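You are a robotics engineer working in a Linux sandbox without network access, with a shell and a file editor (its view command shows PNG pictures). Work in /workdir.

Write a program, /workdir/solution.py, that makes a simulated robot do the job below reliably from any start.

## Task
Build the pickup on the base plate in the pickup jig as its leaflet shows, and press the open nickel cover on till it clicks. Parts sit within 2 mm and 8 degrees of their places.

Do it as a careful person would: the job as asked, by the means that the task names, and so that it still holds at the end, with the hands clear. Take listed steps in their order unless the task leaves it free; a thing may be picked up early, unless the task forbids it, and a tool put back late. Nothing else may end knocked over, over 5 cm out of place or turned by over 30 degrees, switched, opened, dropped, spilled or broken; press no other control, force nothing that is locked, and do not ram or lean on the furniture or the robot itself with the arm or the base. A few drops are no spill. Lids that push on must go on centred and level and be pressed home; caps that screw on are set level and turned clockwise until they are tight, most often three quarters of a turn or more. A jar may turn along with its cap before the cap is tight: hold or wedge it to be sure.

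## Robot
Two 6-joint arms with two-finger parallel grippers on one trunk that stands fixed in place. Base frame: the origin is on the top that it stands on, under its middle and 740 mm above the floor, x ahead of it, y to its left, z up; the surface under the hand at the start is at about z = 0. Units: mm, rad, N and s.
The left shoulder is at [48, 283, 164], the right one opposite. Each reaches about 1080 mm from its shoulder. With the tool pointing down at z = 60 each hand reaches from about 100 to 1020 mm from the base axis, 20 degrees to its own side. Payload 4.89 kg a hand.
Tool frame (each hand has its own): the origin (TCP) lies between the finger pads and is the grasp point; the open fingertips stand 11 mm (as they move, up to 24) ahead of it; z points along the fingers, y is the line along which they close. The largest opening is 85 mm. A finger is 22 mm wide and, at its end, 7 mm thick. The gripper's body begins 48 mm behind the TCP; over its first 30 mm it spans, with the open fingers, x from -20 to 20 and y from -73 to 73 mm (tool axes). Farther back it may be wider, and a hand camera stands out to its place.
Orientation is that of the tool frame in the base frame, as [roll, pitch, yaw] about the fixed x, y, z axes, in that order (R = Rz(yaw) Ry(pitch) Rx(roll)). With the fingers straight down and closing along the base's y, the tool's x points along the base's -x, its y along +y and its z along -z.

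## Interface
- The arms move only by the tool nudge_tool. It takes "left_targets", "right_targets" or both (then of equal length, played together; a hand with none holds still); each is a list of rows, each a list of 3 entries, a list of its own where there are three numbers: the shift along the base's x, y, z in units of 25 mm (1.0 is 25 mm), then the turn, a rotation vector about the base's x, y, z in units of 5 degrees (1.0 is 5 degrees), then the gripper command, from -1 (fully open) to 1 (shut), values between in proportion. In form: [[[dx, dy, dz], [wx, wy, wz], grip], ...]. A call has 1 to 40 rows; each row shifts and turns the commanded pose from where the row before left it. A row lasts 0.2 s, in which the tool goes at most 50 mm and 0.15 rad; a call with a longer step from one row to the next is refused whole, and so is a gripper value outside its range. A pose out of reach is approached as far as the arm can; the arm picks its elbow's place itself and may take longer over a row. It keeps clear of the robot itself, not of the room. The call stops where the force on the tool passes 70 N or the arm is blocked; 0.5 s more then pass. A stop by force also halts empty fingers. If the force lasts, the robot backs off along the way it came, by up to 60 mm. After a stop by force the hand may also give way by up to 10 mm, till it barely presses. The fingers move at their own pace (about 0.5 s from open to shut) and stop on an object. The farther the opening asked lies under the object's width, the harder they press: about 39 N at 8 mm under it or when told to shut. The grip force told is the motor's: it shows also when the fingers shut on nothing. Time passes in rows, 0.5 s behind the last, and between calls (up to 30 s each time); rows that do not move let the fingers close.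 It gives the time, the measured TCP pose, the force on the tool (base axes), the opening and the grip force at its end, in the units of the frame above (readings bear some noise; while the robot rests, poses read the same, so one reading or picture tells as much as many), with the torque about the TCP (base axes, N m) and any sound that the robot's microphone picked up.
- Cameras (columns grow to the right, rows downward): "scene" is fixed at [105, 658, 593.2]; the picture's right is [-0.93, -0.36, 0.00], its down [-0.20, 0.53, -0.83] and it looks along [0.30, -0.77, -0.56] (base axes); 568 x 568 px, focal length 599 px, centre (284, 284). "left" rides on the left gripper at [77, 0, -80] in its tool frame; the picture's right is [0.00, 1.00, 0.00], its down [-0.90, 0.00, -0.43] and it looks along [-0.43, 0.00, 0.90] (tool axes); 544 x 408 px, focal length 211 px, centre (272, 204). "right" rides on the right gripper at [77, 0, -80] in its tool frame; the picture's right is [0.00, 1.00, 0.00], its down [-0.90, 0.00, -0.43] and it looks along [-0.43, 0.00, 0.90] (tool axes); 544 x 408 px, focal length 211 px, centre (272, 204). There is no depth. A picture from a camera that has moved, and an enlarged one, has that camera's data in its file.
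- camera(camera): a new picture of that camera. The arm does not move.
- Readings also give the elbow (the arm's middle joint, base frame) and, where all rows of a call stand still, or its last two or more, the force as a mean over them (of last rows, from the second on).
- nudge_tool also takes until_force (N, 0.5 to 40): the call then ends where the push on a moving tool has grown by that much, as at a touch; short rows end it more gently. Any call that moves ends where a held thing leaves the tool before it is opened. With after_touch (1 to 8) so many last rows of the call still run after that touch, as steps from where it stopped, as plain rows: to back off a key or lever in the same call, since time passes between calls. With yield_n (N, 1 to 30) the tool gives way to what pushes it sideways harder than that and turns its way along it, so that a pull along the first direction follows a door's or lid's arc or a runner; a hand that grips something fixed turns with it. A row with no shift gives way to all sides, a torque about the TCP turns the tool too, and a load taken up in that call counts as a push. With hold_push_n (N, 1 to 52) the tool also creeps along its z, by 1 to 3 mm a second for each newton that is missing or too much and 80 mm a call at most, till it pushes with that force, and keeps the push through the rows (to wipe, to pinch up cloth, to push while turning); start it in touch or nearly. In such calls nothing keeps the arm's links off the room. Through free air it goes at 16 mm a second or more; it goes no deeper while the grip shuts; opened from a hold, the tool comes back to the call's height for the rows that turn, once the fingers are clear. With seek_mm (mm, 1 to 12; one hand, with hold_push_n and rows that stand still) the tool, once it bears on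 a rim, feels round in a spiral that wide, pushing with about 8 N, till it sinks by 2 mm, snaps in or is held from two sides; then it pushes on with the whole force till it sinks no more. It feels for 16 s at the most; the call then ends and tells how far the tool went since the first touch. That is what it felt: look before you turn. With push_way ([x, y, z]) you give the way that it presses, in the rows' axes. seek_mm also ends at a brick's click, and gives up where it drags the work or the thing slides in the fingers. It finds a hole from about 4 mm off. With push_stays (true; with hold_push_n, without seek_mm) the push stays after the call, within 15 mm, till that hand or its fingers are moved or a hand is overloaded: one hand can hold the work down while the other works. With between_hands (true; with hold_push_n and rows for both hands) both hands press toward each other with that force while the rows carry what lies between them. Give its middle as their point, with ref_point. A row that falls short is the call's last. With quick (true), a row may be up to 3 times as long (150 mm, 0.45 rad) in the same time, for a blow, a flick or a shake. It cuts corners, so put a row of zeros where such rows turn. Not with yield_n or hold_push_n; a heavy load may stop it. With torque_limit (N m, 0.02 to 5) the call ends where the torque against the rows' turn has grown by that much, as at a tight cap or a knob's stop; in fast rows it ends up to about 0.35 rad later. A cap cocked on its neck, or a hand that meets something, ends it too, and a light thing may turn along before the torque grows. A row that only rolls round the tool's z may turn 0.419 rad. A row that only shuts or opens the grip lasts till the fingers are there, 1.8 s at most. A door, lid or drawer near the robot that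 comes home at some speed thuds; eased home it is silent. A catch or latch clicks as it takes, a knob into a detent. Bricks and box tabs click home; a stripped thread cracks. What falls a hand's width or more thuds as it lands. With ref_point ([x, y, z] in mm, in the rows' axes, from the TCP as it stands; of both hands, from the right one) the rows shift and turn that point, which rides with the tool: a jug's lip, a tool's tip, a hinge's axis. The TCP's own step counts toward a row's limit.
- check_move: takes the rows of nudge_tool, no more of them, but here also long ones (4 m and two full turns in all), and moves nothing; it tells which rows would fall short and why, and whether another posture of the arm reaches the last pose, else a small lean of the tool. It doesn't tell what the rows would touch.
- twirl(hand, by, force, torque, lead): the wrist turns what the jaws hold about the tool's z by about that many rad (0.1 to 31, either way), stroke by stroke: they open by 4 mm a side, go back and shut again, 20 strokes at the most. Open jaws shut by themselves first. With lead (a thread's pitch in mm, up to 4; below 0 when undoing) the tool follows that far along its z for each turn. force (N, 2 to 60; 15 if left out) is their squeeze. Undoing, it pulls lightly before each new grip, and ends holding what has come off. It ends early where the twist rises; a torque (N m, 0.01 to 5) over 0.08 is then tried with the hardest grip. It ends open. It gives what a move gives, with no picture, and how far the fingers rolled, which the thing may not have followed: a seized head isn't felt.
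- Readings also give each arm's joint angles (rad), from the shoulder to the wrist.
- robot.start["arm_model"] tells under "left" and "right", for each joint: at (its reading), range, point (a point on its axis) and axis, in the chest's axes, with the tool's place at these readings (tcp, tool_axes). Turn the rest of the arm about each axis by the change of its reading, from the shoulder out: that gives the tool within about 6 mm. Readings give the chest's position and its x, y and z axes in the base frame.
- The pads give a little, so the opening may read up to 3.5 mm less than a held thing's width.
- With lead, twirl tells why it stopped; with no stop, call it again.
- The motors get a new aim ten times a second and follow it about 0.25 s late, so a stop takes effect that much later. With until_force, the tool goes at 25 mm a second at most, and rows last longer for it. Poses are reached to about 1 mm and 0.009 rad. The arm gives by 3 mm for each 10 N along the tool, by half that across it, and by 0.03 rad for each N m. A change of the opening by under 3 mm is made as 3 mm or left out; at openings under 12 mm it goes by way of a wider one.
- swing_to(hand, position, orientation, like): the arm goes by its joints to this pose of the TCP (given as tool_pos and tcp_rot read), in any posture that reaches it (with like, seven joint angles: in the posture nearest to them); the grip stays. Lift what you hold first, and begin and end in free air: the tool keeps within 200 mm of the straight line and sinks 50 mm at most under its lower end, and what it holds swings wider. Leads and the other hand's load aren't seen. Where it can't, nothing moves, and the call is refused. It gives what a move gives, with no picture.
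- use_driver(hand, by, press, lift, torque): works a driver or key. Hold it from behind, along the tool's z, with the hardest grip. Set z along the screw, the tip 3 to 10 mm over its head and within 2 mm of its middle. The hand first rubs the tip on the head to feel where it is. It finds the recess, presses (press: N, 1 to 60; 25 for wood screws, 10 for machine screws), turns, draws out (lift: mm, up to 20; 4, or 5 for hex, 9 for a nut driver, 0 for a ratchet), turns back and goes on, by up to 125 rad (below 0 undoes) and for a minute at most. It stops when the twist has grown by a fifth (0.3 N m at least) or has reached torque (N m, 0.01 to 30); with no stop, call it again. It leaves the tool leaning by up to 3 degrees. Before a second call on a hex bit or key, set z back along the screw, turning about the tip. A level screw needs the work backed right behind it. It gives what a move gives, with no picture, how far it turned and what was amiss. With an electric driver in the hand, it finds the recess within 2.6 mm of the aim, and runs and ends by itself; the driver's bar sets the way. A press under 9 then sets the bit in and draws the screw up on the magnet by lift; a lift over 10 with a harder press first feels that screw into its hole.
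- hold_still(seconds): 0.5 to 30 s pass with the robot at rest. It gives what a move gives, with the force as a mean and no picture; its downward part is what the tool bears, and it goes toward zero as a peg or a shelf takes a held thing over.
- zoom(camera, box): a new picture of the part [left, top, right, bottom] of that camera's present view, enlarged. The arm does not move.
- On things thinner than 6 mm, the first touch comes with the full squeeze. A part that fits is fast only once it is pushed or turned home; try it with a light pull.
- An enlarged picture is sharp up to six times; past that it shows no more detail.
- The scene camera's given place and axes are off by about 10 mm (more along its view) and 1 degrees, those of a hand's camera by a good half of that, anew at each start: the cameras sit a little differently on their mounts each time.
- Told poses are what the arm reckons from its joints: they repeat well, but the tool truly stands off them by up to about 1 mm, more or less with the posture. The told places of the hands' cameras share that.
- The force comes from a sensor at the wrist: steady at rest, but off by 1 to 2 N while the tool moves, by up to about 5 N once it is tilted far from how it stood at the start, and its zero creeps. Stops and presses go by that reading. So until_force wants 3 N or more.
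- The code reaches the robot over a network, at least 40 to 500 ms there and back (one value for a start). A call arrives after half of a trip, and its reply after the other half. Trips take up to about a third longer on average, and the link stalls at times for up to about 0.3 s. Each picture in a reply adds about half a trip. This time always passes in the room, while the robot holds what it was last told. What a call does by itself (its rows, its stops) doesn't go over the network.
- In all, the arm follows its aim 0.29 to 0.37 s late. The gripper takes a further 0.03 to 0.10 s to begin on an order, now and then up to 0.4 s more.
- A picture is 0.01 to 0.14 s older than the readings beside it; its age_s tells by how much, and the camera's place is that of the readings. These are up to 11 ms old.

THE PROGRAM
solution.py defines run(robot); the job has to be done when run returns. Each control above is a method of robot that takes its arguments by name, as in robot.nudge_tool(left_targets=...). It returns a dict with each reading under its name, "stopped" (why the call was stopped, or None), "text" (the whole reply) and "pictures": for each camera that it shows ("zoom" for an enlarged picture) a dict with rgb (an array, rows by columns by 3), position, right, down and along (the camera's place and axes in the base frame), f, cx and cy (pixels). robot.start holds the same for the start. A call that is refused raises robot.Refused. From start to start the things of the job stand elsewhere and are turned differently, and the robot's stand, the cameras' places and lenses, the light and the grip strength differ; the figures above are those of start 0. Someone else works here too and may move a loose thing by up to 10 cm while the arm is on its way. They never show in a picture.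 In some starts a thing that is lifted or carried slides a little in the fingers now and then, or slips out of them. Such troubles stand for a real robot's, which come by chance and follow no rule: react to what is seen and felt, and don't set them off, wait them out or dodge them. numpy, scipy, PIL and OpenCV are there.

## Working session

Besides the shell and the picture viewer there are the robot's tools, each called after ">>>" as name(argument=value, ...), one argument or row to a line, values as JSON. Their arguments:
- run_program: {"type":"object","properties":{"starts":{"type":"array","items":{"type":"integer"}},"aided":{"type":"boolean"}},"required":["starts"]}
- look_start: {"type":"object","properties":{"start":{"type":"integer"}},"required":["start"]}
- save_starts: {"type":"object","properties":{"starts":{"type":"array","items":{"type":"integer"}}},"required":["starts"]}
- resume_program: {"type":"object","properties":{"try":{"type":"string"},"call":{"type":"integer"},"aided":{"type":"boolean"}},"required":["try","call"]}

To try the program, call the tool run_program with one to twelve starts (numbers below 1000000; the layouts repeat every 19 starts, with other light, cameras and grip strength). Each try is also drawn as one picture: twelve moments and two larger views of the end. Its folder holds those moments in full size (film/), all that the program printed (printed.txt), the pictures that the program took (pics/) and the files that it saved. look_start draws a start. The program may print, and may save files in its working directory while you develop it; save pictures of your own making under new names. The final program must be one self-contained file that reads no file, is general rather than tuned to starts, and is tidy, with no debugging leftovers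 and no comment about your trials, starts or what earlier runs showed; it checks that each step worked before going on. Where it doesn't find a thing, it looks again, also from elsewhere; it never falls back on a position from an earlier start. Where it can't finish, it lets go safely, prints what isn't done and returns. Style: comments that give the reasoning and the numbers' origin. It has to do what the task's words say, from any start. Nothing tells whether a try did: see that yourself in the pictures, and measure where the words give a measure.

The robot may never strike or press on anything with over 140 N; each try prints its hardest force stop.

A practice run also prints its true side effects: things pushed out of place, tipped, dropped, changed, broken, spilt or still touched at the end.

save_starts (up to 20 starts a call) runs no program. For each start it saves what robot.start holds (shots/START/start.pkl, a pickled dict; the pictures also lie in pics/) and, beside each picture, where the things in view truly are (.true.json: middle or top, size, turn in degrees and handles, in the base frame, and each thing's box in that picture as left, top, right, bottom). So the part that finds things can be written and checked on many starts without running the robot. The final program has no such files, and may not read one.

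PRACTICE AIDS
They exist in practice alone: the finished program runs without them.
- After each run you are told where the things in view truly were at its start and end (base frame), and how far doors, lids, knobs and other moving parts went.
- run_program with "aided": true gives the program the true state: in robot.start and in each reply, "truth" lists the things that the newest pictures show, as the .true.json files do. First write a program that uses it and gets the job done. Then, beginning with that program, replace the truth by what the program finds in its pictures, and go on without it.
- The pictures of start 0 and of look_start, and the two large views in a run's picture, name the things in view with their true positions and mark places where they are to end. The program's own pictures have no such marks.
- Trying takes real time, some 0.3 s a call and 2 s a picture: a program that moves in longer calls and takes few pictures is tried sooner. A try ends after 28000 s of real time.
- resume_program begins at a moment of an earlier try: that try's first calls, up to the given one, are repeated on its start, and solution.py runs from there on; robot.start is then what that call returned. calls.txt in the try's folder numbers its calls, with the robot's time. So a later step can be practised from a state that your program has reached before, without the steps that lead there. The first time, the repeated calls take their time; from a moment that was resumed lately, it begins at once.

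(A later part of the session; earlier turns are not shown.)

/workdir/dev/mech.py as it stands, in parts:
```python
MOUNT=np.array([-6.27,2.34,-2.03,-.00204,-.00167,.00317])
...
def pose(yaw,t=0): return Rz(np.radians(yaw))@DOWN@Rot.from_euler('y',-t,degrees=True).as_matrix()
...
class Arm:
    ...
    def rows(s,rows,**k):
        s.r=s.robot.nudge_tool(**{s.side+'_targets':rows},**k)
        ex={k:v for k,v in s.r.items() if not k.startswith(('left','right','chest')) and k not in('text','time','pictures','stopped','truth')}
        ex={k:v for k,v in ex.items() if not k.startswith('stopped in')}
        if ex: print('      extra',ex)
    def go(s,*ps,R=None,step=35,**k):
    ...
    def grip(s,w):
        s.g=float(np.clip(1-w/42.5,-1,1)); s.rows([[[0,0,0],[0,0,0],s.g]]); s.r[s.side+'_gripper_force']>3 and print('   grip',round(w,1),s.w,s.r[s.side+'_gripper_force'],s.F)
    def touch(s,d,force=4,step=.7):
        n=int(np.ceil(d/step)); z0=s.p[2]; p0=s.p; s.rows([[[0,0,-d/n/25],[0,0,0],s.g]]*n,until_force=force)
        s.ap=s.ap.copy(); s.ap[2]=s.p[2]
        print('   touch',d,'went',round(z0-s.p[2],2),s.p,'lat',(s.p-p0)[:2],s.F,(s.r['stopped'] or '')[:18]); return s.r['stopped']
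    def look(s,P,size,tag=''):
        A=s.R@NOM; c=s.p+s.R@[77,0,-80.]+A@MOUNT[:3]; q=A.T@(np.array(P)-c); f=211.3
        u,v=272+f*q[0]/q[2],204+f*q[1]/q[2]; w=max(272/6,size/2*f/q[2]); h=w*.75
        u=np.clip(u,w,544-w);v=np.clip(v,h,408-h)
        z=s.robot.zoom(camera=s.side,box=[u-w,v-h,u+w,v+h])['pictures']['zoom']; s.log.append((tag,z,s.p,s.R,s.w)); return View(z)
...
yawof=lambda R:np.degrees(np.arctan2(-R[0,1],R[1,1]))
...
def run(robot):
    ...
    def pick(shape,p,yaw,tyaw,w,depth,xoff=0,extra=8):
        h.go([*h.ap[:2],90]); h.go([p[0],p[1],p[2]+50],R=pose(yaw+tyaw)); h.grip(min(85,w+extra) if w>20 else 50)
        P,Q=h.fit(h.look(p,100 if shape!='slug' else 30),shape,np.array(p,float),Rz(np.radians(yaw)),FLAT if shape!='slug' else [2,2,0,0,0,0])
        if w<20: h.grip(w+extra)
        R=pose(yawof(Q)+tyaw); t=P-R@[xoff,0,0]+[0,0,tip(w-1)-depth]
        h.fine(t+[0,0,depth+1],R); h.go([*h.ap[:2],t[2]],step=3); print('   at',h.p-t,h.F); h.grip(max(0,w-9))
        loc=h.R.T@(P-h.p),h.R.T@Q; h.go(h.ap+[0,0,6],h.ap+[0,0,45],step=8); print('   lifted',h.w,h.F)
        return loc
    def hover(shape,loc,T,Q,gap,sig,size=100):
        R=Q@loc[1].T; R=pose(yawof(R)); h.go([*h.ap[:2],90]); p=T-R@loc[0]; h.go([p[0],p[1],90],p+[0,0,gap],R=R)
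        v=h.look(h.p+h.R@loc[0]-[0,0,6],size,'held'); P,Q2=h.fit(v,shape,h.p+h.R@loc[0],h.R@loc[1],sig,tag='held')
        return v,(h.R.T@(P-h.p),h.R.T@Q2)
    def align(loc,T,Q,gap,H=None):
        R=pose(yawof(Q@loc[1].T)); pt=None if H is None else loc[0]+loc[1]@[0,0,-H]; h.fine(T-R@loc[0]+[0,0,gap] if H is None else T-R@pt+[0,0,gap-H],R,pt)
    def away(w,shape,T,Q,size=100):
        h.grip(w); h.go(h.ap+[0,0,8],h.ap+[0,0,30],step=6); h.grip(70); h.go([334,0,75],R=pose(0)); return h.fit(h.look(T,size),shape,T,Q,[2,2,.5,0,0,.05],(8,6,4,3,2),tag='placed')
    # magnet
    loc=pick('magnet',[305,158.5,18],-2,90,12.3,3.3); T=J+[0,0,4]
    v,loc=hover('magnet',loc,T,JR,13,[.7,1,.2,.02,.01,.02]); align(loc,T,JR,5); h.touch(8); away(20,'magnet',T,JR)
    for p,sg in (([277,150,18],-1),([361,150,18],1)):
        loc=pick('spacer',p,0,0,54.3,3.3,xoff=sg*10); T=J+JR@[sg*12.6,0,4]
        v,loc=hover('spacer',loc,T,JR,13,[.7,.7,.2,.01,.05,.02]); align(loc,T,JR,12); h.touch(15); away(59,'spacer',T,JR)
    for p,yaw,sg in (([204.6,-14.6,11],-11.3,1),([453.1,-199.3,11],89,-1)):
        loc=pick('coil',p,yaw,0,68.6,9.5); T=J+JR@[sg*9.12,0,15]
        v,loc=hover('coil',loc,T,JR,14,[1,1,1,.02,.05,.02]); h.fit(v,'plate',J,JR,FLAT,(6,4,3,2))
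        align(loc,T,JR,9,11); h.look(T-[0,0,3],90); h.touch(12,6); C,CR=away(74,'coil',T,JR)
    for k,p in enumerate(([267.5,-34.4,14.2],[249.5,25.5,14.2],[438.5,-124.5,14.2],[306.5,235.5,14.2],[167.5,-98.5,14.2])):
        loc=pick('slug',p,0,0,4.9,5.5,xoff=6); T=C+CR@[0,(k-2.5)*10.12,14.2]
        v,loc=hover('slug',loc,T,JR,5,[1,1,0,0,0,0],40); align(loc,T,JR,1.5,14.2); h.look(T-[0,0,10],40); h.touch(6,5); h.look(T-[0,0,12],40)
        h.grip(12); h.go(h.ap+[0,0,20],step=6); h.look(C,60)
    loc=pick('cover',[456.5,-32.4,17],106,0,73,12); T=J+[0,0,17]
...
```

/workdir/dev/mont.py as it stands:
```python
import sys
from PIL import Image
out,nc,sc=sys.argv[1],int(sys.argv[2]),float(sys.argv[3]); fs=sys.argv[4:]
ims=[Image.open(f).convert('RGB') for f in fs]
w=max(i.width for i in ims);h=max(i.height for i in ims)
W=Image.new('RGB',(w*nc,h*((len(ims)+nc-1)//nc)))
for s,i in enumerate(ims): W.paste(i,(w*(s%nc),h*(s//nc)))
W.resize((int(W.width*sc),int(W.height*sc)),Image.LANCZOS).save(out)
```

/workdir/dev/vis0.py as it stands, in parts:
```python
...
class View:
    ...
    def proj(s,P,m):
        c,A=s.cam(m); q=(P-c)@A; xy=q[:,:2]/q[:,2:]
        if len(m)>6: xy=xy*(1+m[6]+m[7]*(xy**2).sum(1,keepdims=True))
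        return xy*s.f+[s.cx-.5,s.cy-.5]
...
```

```bash
cd /workdir; R=$(ls -d runs/* | tail -1); cut -c1-170 $R/printed.txt | sed 's/  */ /g' | head -150
```

```text
 fit 1 plate [334.442 0.607 26. ] d [0.142 0.107 0. ] [0. 0. 7.204] inl 0.98
 fit 2 magnet [305.31 158.506 18. ] d [0.31 0.006 0. ] [ 0. 0. -1.137] inl 0.81
 fine [[-0.49, 0.11]] [2.127 3.519 0.843]
 at [0.49 0.094 0.4 ] [ 0.7 -0.2 0.5]
 grip 3.3 12.5 35.1 [1.3 0.1 0.3]
 lifted 12.5 [ 0.4 -0.2 -0.5]
 fit 3 held magnet [333.724 1.217 42.781] d [-0.602 0.774 -0.017] [ 3.551 0.083 12.457] inl 0.65
 fine [[0.04, 0.18]] [-0.004 -1.593 4.215]
 touch 8 went 5.5 [335.7 0.2 51.1] lat [0.3 0.4] [0.4 0.1 0.8] stopped in row 12 
 fit 4 placed magnet [334.787 0.777 30.458] d [0.345 0.17 0.458] [ 0. 0. -0.25] inl 0.90
 fit 5 spacer [277.521 150.685 18. ] d [0.521 0.685 0. ] [0. 0. 6.933] inl 0.93
 fine [[0.42, -0.08]] [-4.603 1.976 -3.336]
 at [-0.522 -0.216 0.069] [0.6 0.1 0.6]
 grip 45.3 54.0 37.8 [0.5 0.1 0.8]
 lifted 54.0 [ 0.8 -0.2 0.3]
 fit 6 held spacer [322.8 1.01 43.019] d [0.379 0.42 0.018] [ 0.856 -15.225 2.156] inl 0.91
 fine [[0.01, 0.13]] [0.569 2.007 1.782]
 touch 15 went 11.9 [310.9 0.1 46.9] lat [0. 0.4] [0.7 0.6 0.7] stopped in row 21 
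 fit 7 placed spacer [321.175 0.722 30.185] d [-0.667 0.206 0.185] [ 0. 0. 11.444] inl 1.00
 fit 8 spacer [361.368 150.486 18. ] d [0.368 0.486 0. ] [0. 0. 6.997] inl 0.92
 fine [[0.07, 0.16]] [ 0.582 2.003 -3.405]
 at [-0.168 -0.056 0.669] [0.6 0.2 0.5]
 lifted 46.0 [0.7 0.1 0.6]
 fit 9 held spacer [346.333 0.271 42.969] d [-0.435 -0.254 -0.031] [-0.212 7.757 -1.044] inl 0.37
 fine [[-0.43, 0.05]] [ 0.584 2.002 -1.243]
 touch 15 went 12.2 [357.6 1. 47.6] lat [-0.1 0.4] [ 0.6 -0.2 1.2] stopped in row 21 
 fit 10 placed spacer [348.298 0.909 30.055] d [1.256 0.211 0.055] [0. 0. 1.291] inl 0.42
 fit 11 coil [204.831 -14.317 11. ] d [0.231 0.283 0. ] [0. 0. 1.518] inl 0.77
 fine [[0.43, -0.12]] [ 2.148 2.631 -1.891]
 at [-0.231 -0.083 0.322] [ 1.2 -0.2 0.2]
 grip 59.6 67.5 30.7 [-0.3 -0.5 3.7]
 lifted 67.5 [ 0.9 0.1 -0.4]
 fit 12 held coil [343.446 1.859 56.02 ] d [-0.163 0.887 0.421] [-2.194 13.277 -5.394] inl 0.63
 fit 13 plate [334.43 0.733 26. ] d [-0.012 0.126 0. ] [ 0. 0. -0.842] inl 0.91
 fine [[-0.19, -0.75], [-0.19, -0.75], [0.21, 0.75], [0.31, 0.75], [-0.23, -0.58], [-0.11, -0.13], [-0.11, -0.13]] [-33.707 9.606 2. ]
 touch 12 went 8.0 [344.6 0.5 49.5] lat [0.7 0. ] [ 1.2 -0.2 1.8] stopped in row 17 
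 fit 14 placed coil [343.474 1.385 41.331] d [-0.087 0.713 0.331] [0. 0. 3.202] inl 0.44
 fit 15 coil [ 452.693 -199.185 11. ] d [-0.407 0.115 0. ] [ 0. 0. -1.279] inl 0.02
 fine [[0.79, 0.51], [-0.21, 0.21]] [ 2.975 -1.639 6.526]
 at [ 0.407 -0.015 -0.078] [ 0.5 -0.3 0.1]
 lifted 59.5 [0.8 0.2 0.1]
 fit 16 held coil [325.793 1.47 54.729] d [-0.286 0.365 0.43 ] [ 2.602 75.615 1.249] inl 0.26
 fit 17 plate [335.018 0.803 26. ] d [0.576 0.196 0. ] [0. 0. 1.909] inl 0.54
 fine [[-0.52, -0.25], [-0.48, -0.24], [-0.11, -0.19], [0.05, -0.16], [0.05, -0.16]] [-20.777 30.875 5.486]
 touch 12 went 1.1 [326.4 0.3 56.2] lat [-0.4 0.3] [ 0.2 -0.5 2. ] stopped in row 8 (
 fit 18 placed coil [325.373 0.229 41.133] d [ 0.051 -0.312 0.133] [0. 0. 0.366] inl 0.20
 fit 19 slug [267.551 -34.292 14.2 ] d [0.051 0.108 0. ] [0. 0. 0.] inl 0.94
 fine [[0.15, 0.31]] [-1.593 -3. -0.41 ]
 at [-0.051 0.292 -0.089] [0.9 0. 0.5]
 grip 0 4.8 35.8 [ 1. -0.1 1.3]
 lifted 4.8 [ 0.4 -0.1 0.2]
 fit 20 held slug [327.104 -24.361 60.394] d [0.93 0.896 0. ] [0. 0. 0.] inl 0.62
 fine [[-0.32, -0.68], [0.28, 0.72], [-0.22, -0.68], [-0.02, 0.32], [-0.15, 0.39], [0.11, 0.02], [0.11, 0.02]] [15.561 4.12 1.769]
 touch 6 went 6.1 [330.8 -26.2 69.7] lat [0.1 0. ] [ 0.5 -0.3 0.3] 
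 fit 21 slug [249.894 25.853 14.2 ] d [0.394 0.353 0. ] [0. 0. 0.] inl 0.96
 fine [[0.19, -0.25]] [ 1.594 -1.999 1.594]
 at [ 1.006 0.647 -0.589] [1. 0. 0.2]
 grip 0 4.8 34.9 [ 0.8 -0.3 0.6]
 lifted 4.8 [ 0.4 -0.2 -0.2]
 fit 22 held slug [325.705 -14.875 60.218] d [0.54 0.43 0. ] [0. 0. 0.] inl 0.50
 fine [[-0.39, 0.37], [-0.39, 0.5], [-0.07, 0.28], [0.34, -0.91], [-0.23, 0.4]] [-3.651 4.958 1.802]
 touch 6 went 6.2 [332.5 -14.7 68.8] lat [0.1 0.2] [0.9 0.1 0.6] 
 fit 23 slug [ 438.481 -124.172 14.2 ] d [-0.019 0.328 0. ] [0. 0. 0.] inl 0.93
 fine [[0.68, -0.17], [0.68, -0.17], [-0.72, 0.23], [-0.42, -0.87]] [1.593 0.003 3.593]
 at [-0.081 -0.628 0.011] [ 0.5 -0.1 0.3]
 grip 0 4.8 35.5 [ 0.9 -0.1 0.3]
 lifted 4.8 [0.8 0. 0.5]
 fit 24 held slug [325.079 -4.883 60.803] d [ 0.004 -0.632 0. ] [0. 0. 0.] inl 0.53
 fine [[0.33, 0.27], [0.3, 0.09], [0.14, 0.16], [0.14, 0.16], [-0.96, -0.48]] [ 10.802 -17.875 1.891]
 touch 6 went 6.0 [331.7 -4.8 69.3] lat [ 0. -0.2] [ 1. -0.1 0.4] 
 fit 25 slug [306.212 235.767 14.2 ] d [-0.288 0.267 0. ] [0. 0. 0.] inl 0.98
 fine [[0.71, 0.57], [-0.39, 0.07]] [-0.593 -0. 1.593]
 at [ 0.288 -0.067 0.011] [ 0.5 -0.2 0.4]
 grip 0 4.8 34.9 [ 0.7 -0.4 0.8]
 lifted 4.8 [0.8 0.3 0. ]
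 fit 26 held slug [325.401 5.626 60.381] d [0.232 0.112 0. ] [0. 0. 0.] inl 0.52
 fine [[0.09, -0.26], [-0.01, -0.24], [0.25, 0.13], [0.09, -0.27], [-0.04, 0.03]] [-8.524 -7.083 1.766]
 touch 6 went 5.7 [331.4 6. 69.6] lat [0.2 0.5] [ 0.5 0.2 -0.1] 
 fit 27 slug [167.389 -98.691 14.2 ] d [-0.111 -0.191 0. ] [0. 0. 0.] inl 0.95
 fine [[-0.31, -0.49]] [3.593 0.006 3.593]
 at [0.311 0.691 0.211] [0.5 0.1 0.6]
 grip 0 4.8 35.5 [0.2 0.1 0.8]
 lifted 4.8 [ 1.2 -0.2 0.2]
 fit 28 held slug [325.632 15.921 60.429] d [-0.19 0.567 0. ] [0. 0. 0.] inl 0.48
 fine [[-0.35, -0.5], [0.25, 0.9], [-0.45, -0.6], [0.55, -0.1], [0.68, -0.04], [-0.61, -0.28], [0.55, 0.22], [0.02, -0.02]] [ -5.413 -16.062 0.751]
 touch 6 went 6.4 [331.7 15.8 69.4] lat [ 0.5 -0.1] [ 0.3 -0.1 0.2] 
 fit 29 cover [456.273 -32.234 17. ] d [-0.227 0.166 0. ] [ 0. 0. -0.227] inl 0.38
 fine [[0.57, -0.13], [-0.33, -0.33]] [ 3.323 -0.702 1.769]
 at [0.527 0.334 0.147] [ 0.6 -0.2 0.3]
 grip 64 72.8 38.0 [ 0. -0.7 2.8]
 lifted 72.8 [ 0.9 0.1 -0.3]
 fit 30 held cover [331.766 0.882 66.163] d [-2.627 0.174 1.96 ] [ -0.448 -22.705 11.345] inl 0.64
 fine [[-0.14, -0.43]] [ 0.599 1.998 -1.286]
 touch 21 went 14.2 [337.4 0.4 48.1] lat [0. 0.2] [0.8 0.5 1. ] stopped in row 24 
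 touch 8 went 0.1 [337.4 0.6 48. ] lat [0. 0.2] [0.4 0.3 1.9] stopped in row 9 (
 extra {'heard': 'snap'}
 touch 10 went 1.9 [337. 1. 46.1] lat [-0.4 0.4] [-4.3 -3.3 23.9] 
 go err [-0.186 -0.059 -9. ] None
 fit 31 placed cover [334.291 1.588 44.142] d [-0.151 0.981 1.142] [0. 0. 1.325] inl 0.66
 
```

```bash
cd /workdir; R=runs/010_start0; python3 dev/mont.py pics/m1.png 4 0.9 $R/fit003* $R/fit004* $R/fit006* $R/fit008* $R/fit012* $R/fit014* $R/fit019* $R/fit020* $R/fit022* $R/fit029* $R/fit030* $R/fit031*
```

```text
(no output)
```

View /workdir/pics/m1.png

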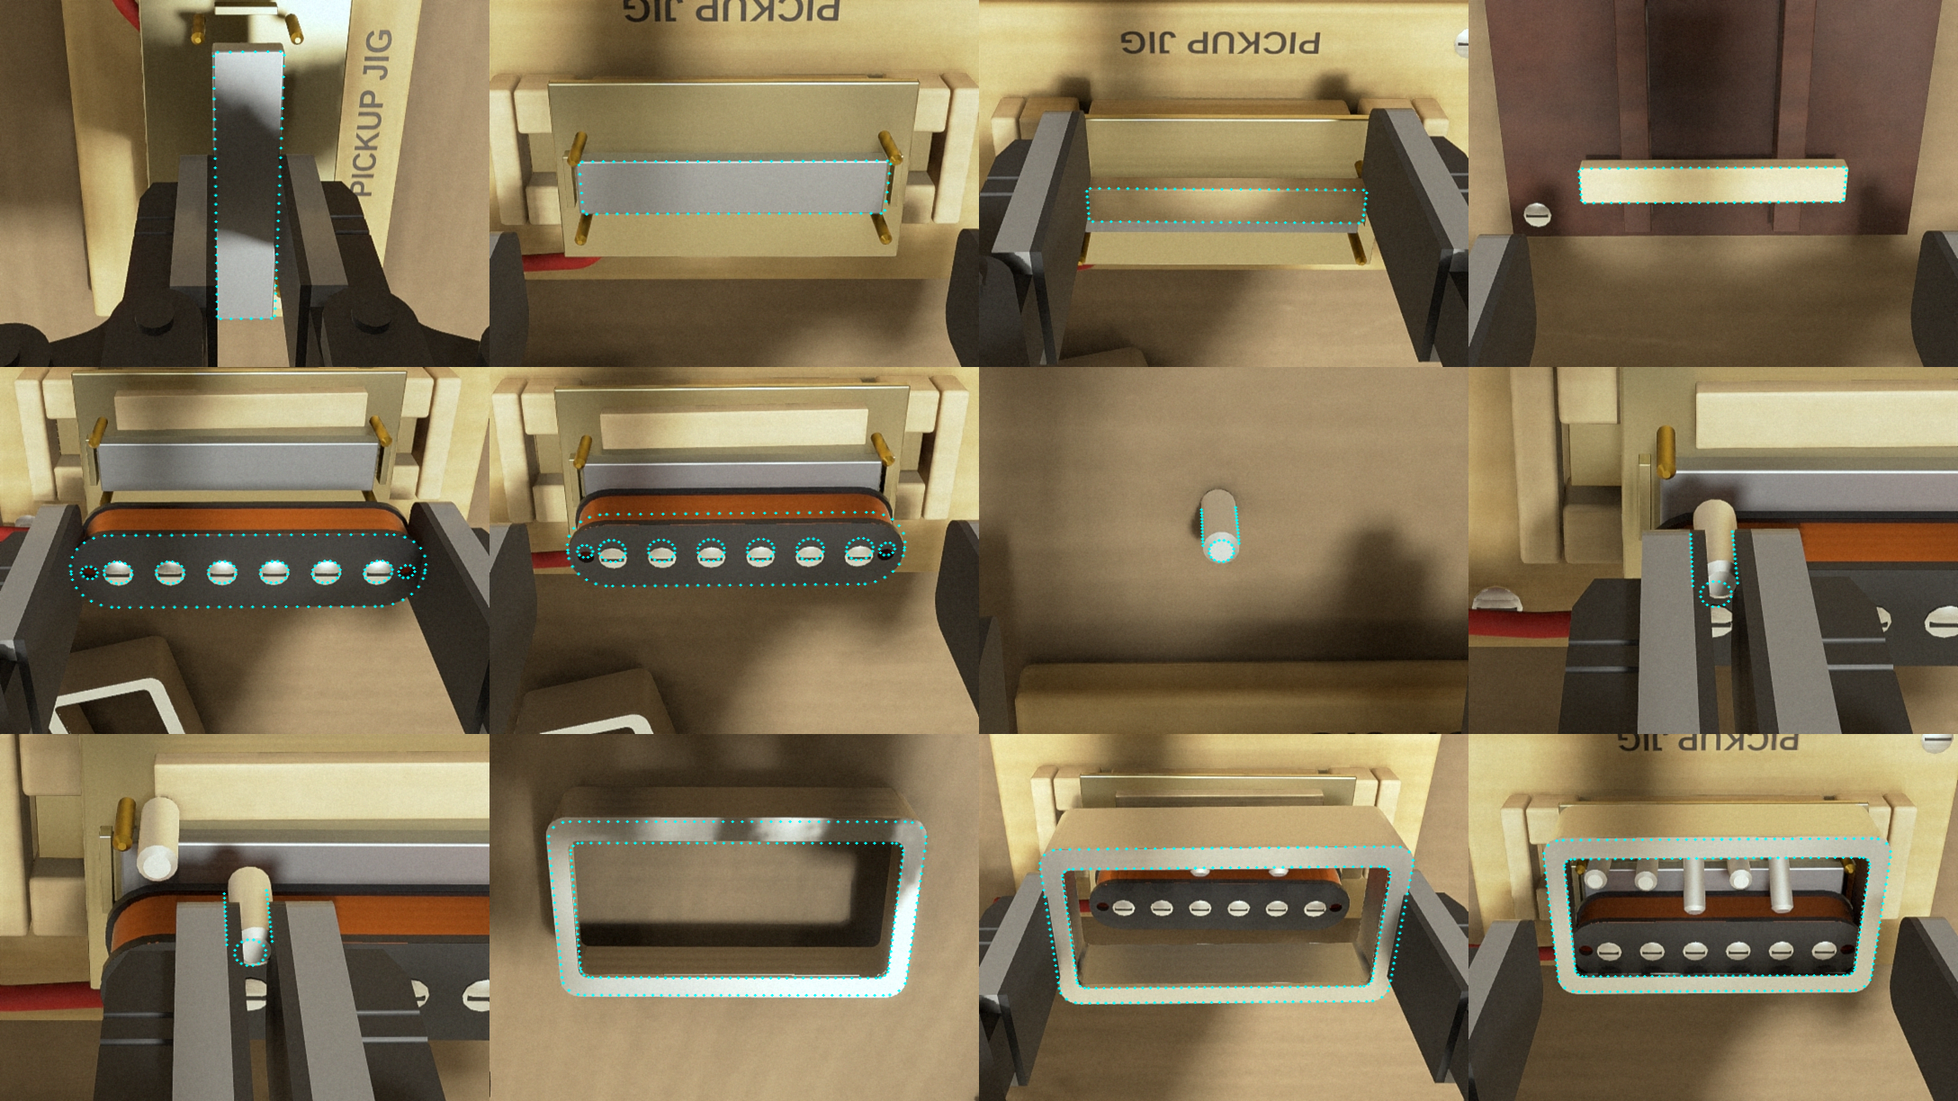

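```bash
cd /workdir
python3 - <<'E'
s=open('dev/mech.py').read()
s=s.replace("54.3,3.3,xoff","54.3,4.6,xoff")
a=s.index("    for p,yaw,sg in (([204.6"); b=s.index("  finally")
s=s[:a]+'''    def probe(loc,T,H,offs,gap,d):
        R=pose(jy if H>12 else yawof(JR@loc[1].T)); pt=loc[0]+loc[1]@[0,0,-H]
        for o in offs:
            t=T-R@pt+[o[0],o[1],gap-H]; h.go(t+[0,0,1],t,R=R,step=3); z0=h.p[2]; e0=h.p+h.R@pt-T
            h.rows([[[0,0,-.5/25],[0,0,0],h.g]]*int(d*2),until_force=5); e=h.p+h.R@pt-T
            print('   probe',o,'e0',e0[:2].round(2),'e1',e[:2].round(2),'bottom',round(e[2]+H,2),h.F,'STOP' if h.r['stopped'] else ''); h.ap[2]=h.p[2]
            h.go([*h.ap[:2],z0],step=3)
    offs=[(0,0)]+[(r*a,r*b) for r in (.6,1.1,1.6) for a,b in ((1,0),(0,1),(-1,0),(0,-1))]
    for p,yaw,sg in (([204.6,-14.6,11],-11.3,1),([453.1,-199.3,11],89,-1)):
        if sg<0:
            h.go([*h.ap[:2],90]); h.go([453,-199,61],R=pose(89)); v=h.look(p,60); u=v.proj(np.array([[453,-194.,11]]),MOUNT)[0].astype(int); print(v.rgb[u[1],u[0]])
            if v.rgb[u[1],u[0]][1]<160: p,yaw=[369.2,-251.3,11],102
        loc=pick('coil',p,yaw,0,68.6,9.5); T=J+JR@[sg*9.12,0,15]
        v,loc=hover('coil',loc,T,JR,14,[1,1,1,.02,.05,.02])
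        if sg>0:
            probe(loc,T+[0,0,7],11,offs,1.5,5); v,loc=hover('coil',loc,T,JR,14,[1,1,1,.02,.05,.02])
        align(loc,T,JR,9); h.touch(12,6); C,CR=away(74,'coil',T,JR)
    for k,p in enumerate(([267.5,-34.4,14.2],[249.5,25.5,14.2],[438.5,-124.5,14.2],[306.5,235.5,14.2],[167.5,-98.5,14.2])):
        loc=pick('slug',p,0,0,4.9,5.5,xoff=6); T=C+CR@[0,(k-2.5)*10.12,14.2]; loc=(loc[0]*[1,0,1],loc[1])
        v,_=hover('slug',loc,T,JR,5,[1,1,0,0,0,0],40)
        if k in (1,2): probe(loc,T,14.2,offs,1.5,5)
        align(loc,T,JR,1.5); h.look(T-[0,0,10],40); h.touch(6,5); h.look(T-[0,0,12],40)
        h.grip(12); h.go(h.ap+[0,0,20],step=6); h.look(C,60)
    h.go([334,0,75],R=pose(0)); h.grip(70); h.look(C,90)
'''+s[b:]
open('dev/mech.py','w').write(s)
E
cat dev/vis0.py dev/mech.py > solution.py
```

```text
(no output)
```

>>> run_program(
  starts=[0],
)

```text
start 0: the program ran to its end; ended at 519 s after 328 calls; force stops 0; side effects: none; picture: runs/011_start0/film.png
truly, at the start (base frame, mm): bar magnet middle [306.0, 158.0, 16.0], turned -92.0 degrees; maple spacer middle [278.0, 150.0, 16.0], turned -90.0 degrees; maple spacer middle [362.0, 150.0, 16.0], turned -90.0 degrees; cream slug coil middle [454.0, -200.0, 6.0], turned -1.0 degrees; black screw coil middle [205.0, -15.0, 6.0], turned -102.0 degrees; pole slug middle [307.0, 235.0, 7.0], turned 97.0 degrees; open nickel cover middle [457.0, -32.0, 9.0], turned 16.0 degrees; pickup leaflet middle [629.0, 0.0, 133.0], turned -90.0 degrees; brass tuner washer middle [400.0, 340.0, 15.0], turned -90.0 degrees; brass tuner washer middle [400.0, 380.0, 15.0], turned -90.0 degrees; pickup base plate middle [341.0, -13.0, 24.0], turned -90.0 degrees; brass tuner washer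 middle [400.0, 420.0, 15.0], turned -90.0 degrees; ukulele tuner middle [319.0, 318.0, 21.0], turned -90.0 degrees; cracked bridge middle [355.0, -350.0, 8.0], turned -90.0 degrees; ukulele tuner middle [319.0, 368.0, 21.0], turned -90.0 degrees; brass tuner washer middle [400.0, 460.0, 15.0], turned -90.0 degrees
truly, at the end (base frame, mm): bar magnet middle [336.0, 0.0, 28.0], turned -90.0 degrees; maple spacer middle [322.0, -1.0, 28.0], turned -89.0 degrees; maple spacer middle [347.0, -1.0, 28.0], turned -90.0 degrees; cream slug coil middle [326.0, -2.0, 35.0], turned -90.0 degrees; black screw coil middle [345.0, -1.0, 35.0], turned -90.0 degrees; pole slug middle [329.0, -17.0, 43.0], turned -91.0 degrees; pole slug middle [326.0, 4.0, 38.0], turned 105.0 degrees; pole slug middle [326.0, -26.0, 38.0], turned 142.0 degrees; pole slug middle [326.0, 13.0, 38.0], turned 49.0 degrees; pole slug middle [325.0, -7.0, 38.0], turned 97.0 degrees; open nickel cover middle [457.0, -32.0, 9.0], turned 16.0 degrees; pickup base plate middle [341.0, -14.0, 24.0], turned -90.0 degrees; pickup leaflet middle [629.0, 0.0, 133.0], turned -90.0 degrees; ukulele tuner middle [319.0, 318.0, 21.0], turned -90.0 degrees; tuner nut middle [250.0, 318.0, 3.0], turned -90.0 degrees; brass tuner washer middle [400.0, 340.0, 15.0], turned -90.0 degrees
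```

```bash
cd /workdir; R=$(ls -d runs/* | tail -1); cut -c1-170 $R/printed.txt | sed 's/  */ /g' | grep -v -e fine -e lifted| tail -n +6 | head -150
```

```text
 touch 8 went 5.2 [335.8 1.2 50.8] lat [0.3 0.4] [ 1.1 -0.2 0.9] stopped in row 12 
 fit 4 placed magnet [335.325 -0.115 30.289] d [ 0.943 -0.75 0.289] [ 0. 0. -6.243] inl 0.87
 fit 5 spacer [277.183 150.508 18. ] d [0.183 0.508 0. ] [0. 0. 7.072] inl 0.92
 at [-0.083 -0.537 0.069] [0.6 0.2 0.5]
 grip 45.3 54.0 38.2 [0.5 0.1 0.7]
 fit 6 held spacer [322.313 0.65 42.834] d [0.43 0.342 0.034] [-0.47 4.377 2.521] inl 0.92
 touch 15 went 11.0 [310.8 -0.6 46.3] lat [-0.1 0. ] [ 0.8 -0.7 1.5] stopped in row 20 
 fit 7 placed spacer [320.941 0.22 30.126] d [-0.841 -0.324 0.126] [0. 0. 6.241] inl 1.00
 fit 8 spacer [361.167 150.473 18. ] d [0.167 0.473 0. ] [0. 0. 6.806] inl 1.00
 at [-0.067 -0.541 -0.331] [ 0.8 -0.1 0.5]
 grip 45.3 54.0 37.5 [ 0.7 -0.1 0.7]
 fit 9 held spacer [347.54 1.202 43.223] d [0.473 0.429 0.023] [ 0.41 -7.592 5.79 ] inl 0.89
 touch 15 went 10.5 [355.8 0.2 46.1] lat [-0.3 0.1] [ 1. -0.1 1.3] stopped in row 20 
 fit 10 placed spacer [346.404 0.996 29.727] d [-0.578 0.272 -0.273] [ 0. 0. -6.886] inl 0.94
 fit 11 coil [204.525 -14.48 11. ] d [-0.075 0.12 0. ] [0. 0. 0.979] inl 0.78
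 at [-0.225 0.28 0.222] [1. 0.3 0.5]
 grip 59.6 67.5 31.2 [ 0.4 -0.8 3.2]
 fit 12 held coil [343.901 1.311 55.264] d [0.039 1.125 0.665] [-2.697 15.065 -1.515] inl 0.61
 probe (0, 0) e0 [ 0.11 -0.1 ] e1 [ 0.21 -0.03] bottom 0.76 [0.4 0.3 1. ] STOP
 probe (0.6, 0.0) e0 [0.21 0. ] e1 [0.31 0.07] bottom 0.76 [0.6 0.1 0.6] STOP
 probe (0.0, 0.6) e0 [0.11 0.9 ] e1 [0.11 0.6 ] bottom -3.93 [ 0.9 -0.3 0.2] 
 probe (-0.6, 0.0) e0 [-1.09 0.2 ] e1 [-1.09 0.5 ] bottom -2.93 [0.5 0.2 0. ] 
 probe (0.0, -0.6) e0 [ 0.11 -0.3 ] e1 [ 0.11 -0.2 ] bottom -2.73 [ 0.4 -0.2 -0.1] 
 probe (1.1, 0.0) e0 [0.91 0.17] e1 [1.01 0.27] bottom 0.76 [ 1. -0.6 1.1] STOP
 probe (0.0, 1.1) e0 [-0.19 0.6 ] e1 [-0.19 0.5 ] bottom -3.33 [ 0.7 -0.8 0.1] 
 probe (-1.1, 0.0) e0 [-1.19 0.1 ] e1 [-1.09 0.1 ] bottom -3.73 [ 0.5 -0.4 0. ] 
 probe (0.0, -1.1) e0 [ 0.51 -1.3 ] e1 [ 0.71 -0.93] bottom 0.76 [0.8 0.2 0.8] STOP
 probe (1.6, 0.0) e0 [1.91 0.2 ] e1 [2.11 0.27] bottom 0.66 [0.7 0.1 0.9] STOP
 probe (0.0, 1.6) e0 [0.21 1.5 ] e1 [-0.19 1.5 ] bottom -4.13 [ 0.6 0.4 -0.2] 
 probe (-1.6, 0.0) e0 [-1.79 -0.4 ] e1 [-1.59 -0.23] bottom 0.76 [0.5 0.2 1.2] STOP
 probe (0.0, -1.6) e0 [-0.49 -0.9 ] e1 [-0.19 -0.83] bottom 0.86 [0.7 0.2 0.5] STOP
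 fit 13 held coil [343.557 0.937 54.678] d [-0.043 -0.074 -0.085] [-1.343 -0.488 -0.981] inl 0.64
 touch 12 went 8.1 [343.3 0.2 48.5] lat [0.2 0.3] [ 0.9 -0.1 1. ] stopped in row 17 
 fit 14 placed coil [344.213 1.283 41.27 ] d [0.712 0.583 0.27 ] [ 0. 0. -0.774] inl 0.77
[218 218 193]
 fit 15 coil [ 453.043 -199.214 11. ] d [-0.057 0.086 0. ] [ 0. 0. -0.475] inl 0.99
 at [ 0.257 -0.186 0.122] [1. 0.2 0.4]
 grip 59.6 67.5 30.2 [0.7 0.2 0.5]
 fit 16 held coil [323.497 1.114 55.584] d [-1.009 0.55 0.383] [-1.03 5.004 -0.693] inl 0.92
 touch 12 went 8.9 [325.9 -1.1 48.6] lat [ 0.3 -0.7] [0.9 0.2 1.9] stopped in row 18 
 fit 17 placed coil [324.957 -0.396 41.254] d [-0.305 -0.965 0.254] [0. 0. 3.303] inl 1.00
 fit 18 slug [267.623 -34.326 14.2 ] d [0.123 0.074 0. ] [0. 0. 0.] inl 0.94
 at [-0.123 0.526 -0.389] [ 1. -0.1 0.2]
 grip 0 4.8 35.5 [ 0.7 -0.1 0.8]
 fit 19 held slug [325.725 -25.125 60.188] d [0.167 0.238 0. ] [0. 0. 0.] inl 0.54
 touch 6 went 6.6 [331.2 -25.5 69.2] lat [-0.1 0. ] [0.9 0.5 0.1] 
 fit 20 slug [249.858 25.77 14.2 ] d [0.358 0.27 0. ] [0. 0. 0.] inl 0.93
 at [0.442 0.13 0.111] [0.5 0. 0.2]
 grip 0 4.8 35.7 [ 0.4 -0.2 0.7]
 fit 21 held slug [325.312 -15.766 60.613] d [0.291 0.015 0. ] [0. 0. 0.] inl 0.49
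 probe (0, 0) e0 [ 0.08 -0.37] e1 [-0.12 -0.17] bottom -3.34 [0.3 0. 0.3] 
 probe (0.6, 0.0) e0 [0.88 0.13] e1 [ 0.58 -0.07] bottom -3.64 [ 0.8 -0.2 0.5] 
 probe (0.0, 0.6) e0 [-0.32 0.63] e1 [-0.42 0.43] bottom -1.94 [0.6 0.3 0.3] STOP
 probe (-0.6, 0.0) e0 [-0.32 0.43] e1 [-0.42 0.13] bottom -3.04 [0.7 0.1 0.3] 
 probe (0.0, -0.6) e0 [-0.02 -0.57] e1 [ 0.08 -0.67] bottom -3.34 [ 0.3 0.1 -0.4] 
 probe (1.1, 0.0) e0 [ 0.88 -0.07] e1 [ 0.68 -0.17] bottom -3.44 [0.8 0.2 0.6] 
 probe (0.0, 1.1) e0 [0.58 0.73] e1 [0.38 0.63] bottom -3.54 [ 0.6 -0.3 0.5] 
 probe (-1.1, 0.0) e0 [-1.42 -0.27] e1 [-1.62 -0.27] bottom -0.84 [1.3 0.7 0.9] STOP
 probe (0.0, -1.1) e0 [ 0.08 -1.57] e1 [ 0.08 -1.47] bottom -0.74 [0.6 0.3 1.2] STOP
 probe (1.6, 0.0) e0 [ 1.68 -0.17] e1 [1.68 0.03] bottom -3.24 [ 0.5 -0.1 -0.6] 
 probe (0.0, 1.6) e0 [-0.02 1.43] e1 [0.08 1.03] bottom -1.04 [ 0.6 -0.1 0.8] STOP
 probe (-1.6, 0.0) e0 [-1.52 -0.27] e1 [-1.22 -0.27] bottom -0.64 [0.3 0.2 1.5] STOP
 probe (0.0, -1.6) e0 [-0.02 -1.97] e1 [-0.12 -1.77] bottom -0.64 [0.6 0.1 1.4] STOP
 touch 6 went 1.8 [330.9 -15.3 73.8] lat [-0.2 -0.1] [0.6 0.4 1.4] stopped in row 7 (
 fit 22 slug [ 438.519 -124.27 14.2 ] d [0.019 0.23 0. ] [0. 0. 0.] inl 0.93
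 at [-0.119 -0.33 -0.089] [0.3 0.5 0.5]
 grip 0 4.8 35.4 [0.2 0.3 0.7]
 fit 23 held slug [325.114 -5.125 60.39 ] d [0.456 0.278 0. ] [0. 0. 0.] inl 0.56
 probe (0, 0) e0 [-0.02 0.47] e1 [-0.02 0.13] bottom -3.56 [0.5 0.2 0.5] 
 probe (0.6, 0.0) e0 [ 1.38 -0.03] e1 [ 0.38 -0.57] bottom -3.26 [0.5 0.9 0.3] 
 probe (0.0, 0.6) e0 [0.18 0.57] e1 [0.18 0.33] bottom -3.56 [0.7 0. 0.2] 
 probe (-0.6, 0.0) e0 [-0.72 0.07] e1 [-0.32 0.23] bottom -3.26 [ 0.7 0.4 -0.1] 
 probe (0.0, -0.6) e0 [-0.12 -0.43] e1 [-0.12 -0.27] bottom -3.46 [0.8 0.3 0.3] 
 probe (1.1, 0.0) e0 [0.78 0.07] e1 [ 0.78 -0.07] bottom -3.56 [ 0.4 0.2 -0.3] 
 probe (0.0, 1.1) e0 [0.58 0.87] e1 [0.58 0.73] bottom -1.56 [ 0.8 0.2 -0.1] STOP
 probe (-1.1, 0.0) e0 [-1.52 0.17] e1 [-1.22 0.37] bottom -0.86 [0.9 1. 0.9] STOP
 probe (0.0, -1.1) e0 [ 0.18 -1.23] e1 [ 0.18 -1.23] bottom -0.46 [0.7 0. 1. ] STOP
 probe (1.6, 0.0) e0 [1.08 0.37] e1 [0.88 0.17] bottom -3.26 [ 0.5 0. -0.1] 
 probe (0.0, 1.6) e0 [0.58 1.07] e1 [0.28 1.97] bottom -0.66 [0.4 0.6 1.2] STOP
 probe (-1.6, 0.0) e0 [-1.92 -0.13] e1 [-1.92 0.07] bottom -0.66 [0.9 0.4 1.1] STOP
 probe (0.0, -1.6) e0 [-0.02 -1.53] e1 [ 0.08 -1.33] bottom -0.66 [0.4 0.6 1.3] STOP
 touch 6 went 6.2 [331. -5.3 69.1] lat [0.5 0.4] [0.7 0.6 0.4] 
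 fit 24 slug [306.079 236.057 14.2 ] d [-0.421 0.557 0. ] [0. 0. 0.] inl 0.98
 at [-0.579 0.243 -0.189] [ 0.8 0.6 -0.3]
 grip 0 4.8 36.1 [ 0.8 0.5 -0.1]
 fit 25 held slug [324.594 5.139 60.768] d [0.203 0.136 0. ] [0. 0. 0.] inl 0.45
 touch 6 went 6.1 [329.8 5. 69.5] lat [-0.1 -0.1] [0.4 0. 0.2] 
 fit 26 slug [167.368 -98.626 14.2 ] d [-0.132 -0.126 0. ] [0. 0. 0.] inl 0.93
 at [-0.268 0.426 -0.389] [0.2 0.9 0.5]
 grip 0 4.8 35.6 [0.2 0.5 0.8]
 fit 27 held slug [324.285 15.304 60.734] d [-0.073 -0.158 0. ] [0. 0. 0.] inl 0.54
 touch 6 went 5.7 [330.7 14.4 69. ] lat [0.2 0. ] [ 0.8 0.4 -0.2] 
 
```

```bash
cd /workdir; ls; ls dev runs shots | head -80
```

```text
dev
pics
runs
shots
solution.py
start0
tools_ls.py
dev:
cal0.py
cal1.py
cal2.py
lib0.py
m0.npy
m2_0.npy
m2_1.npy
mech.py
mont.py
plot.py
vis0.py

runs:
002_start10
003_start0
004_start0
005_start0
006_start0
007_start0
008_start0
009_start0
010_start0
011_start0

shots:
0
1
10
11
12
13
14
15
16
17
18
2
3
4
5
6
7
8
9
```

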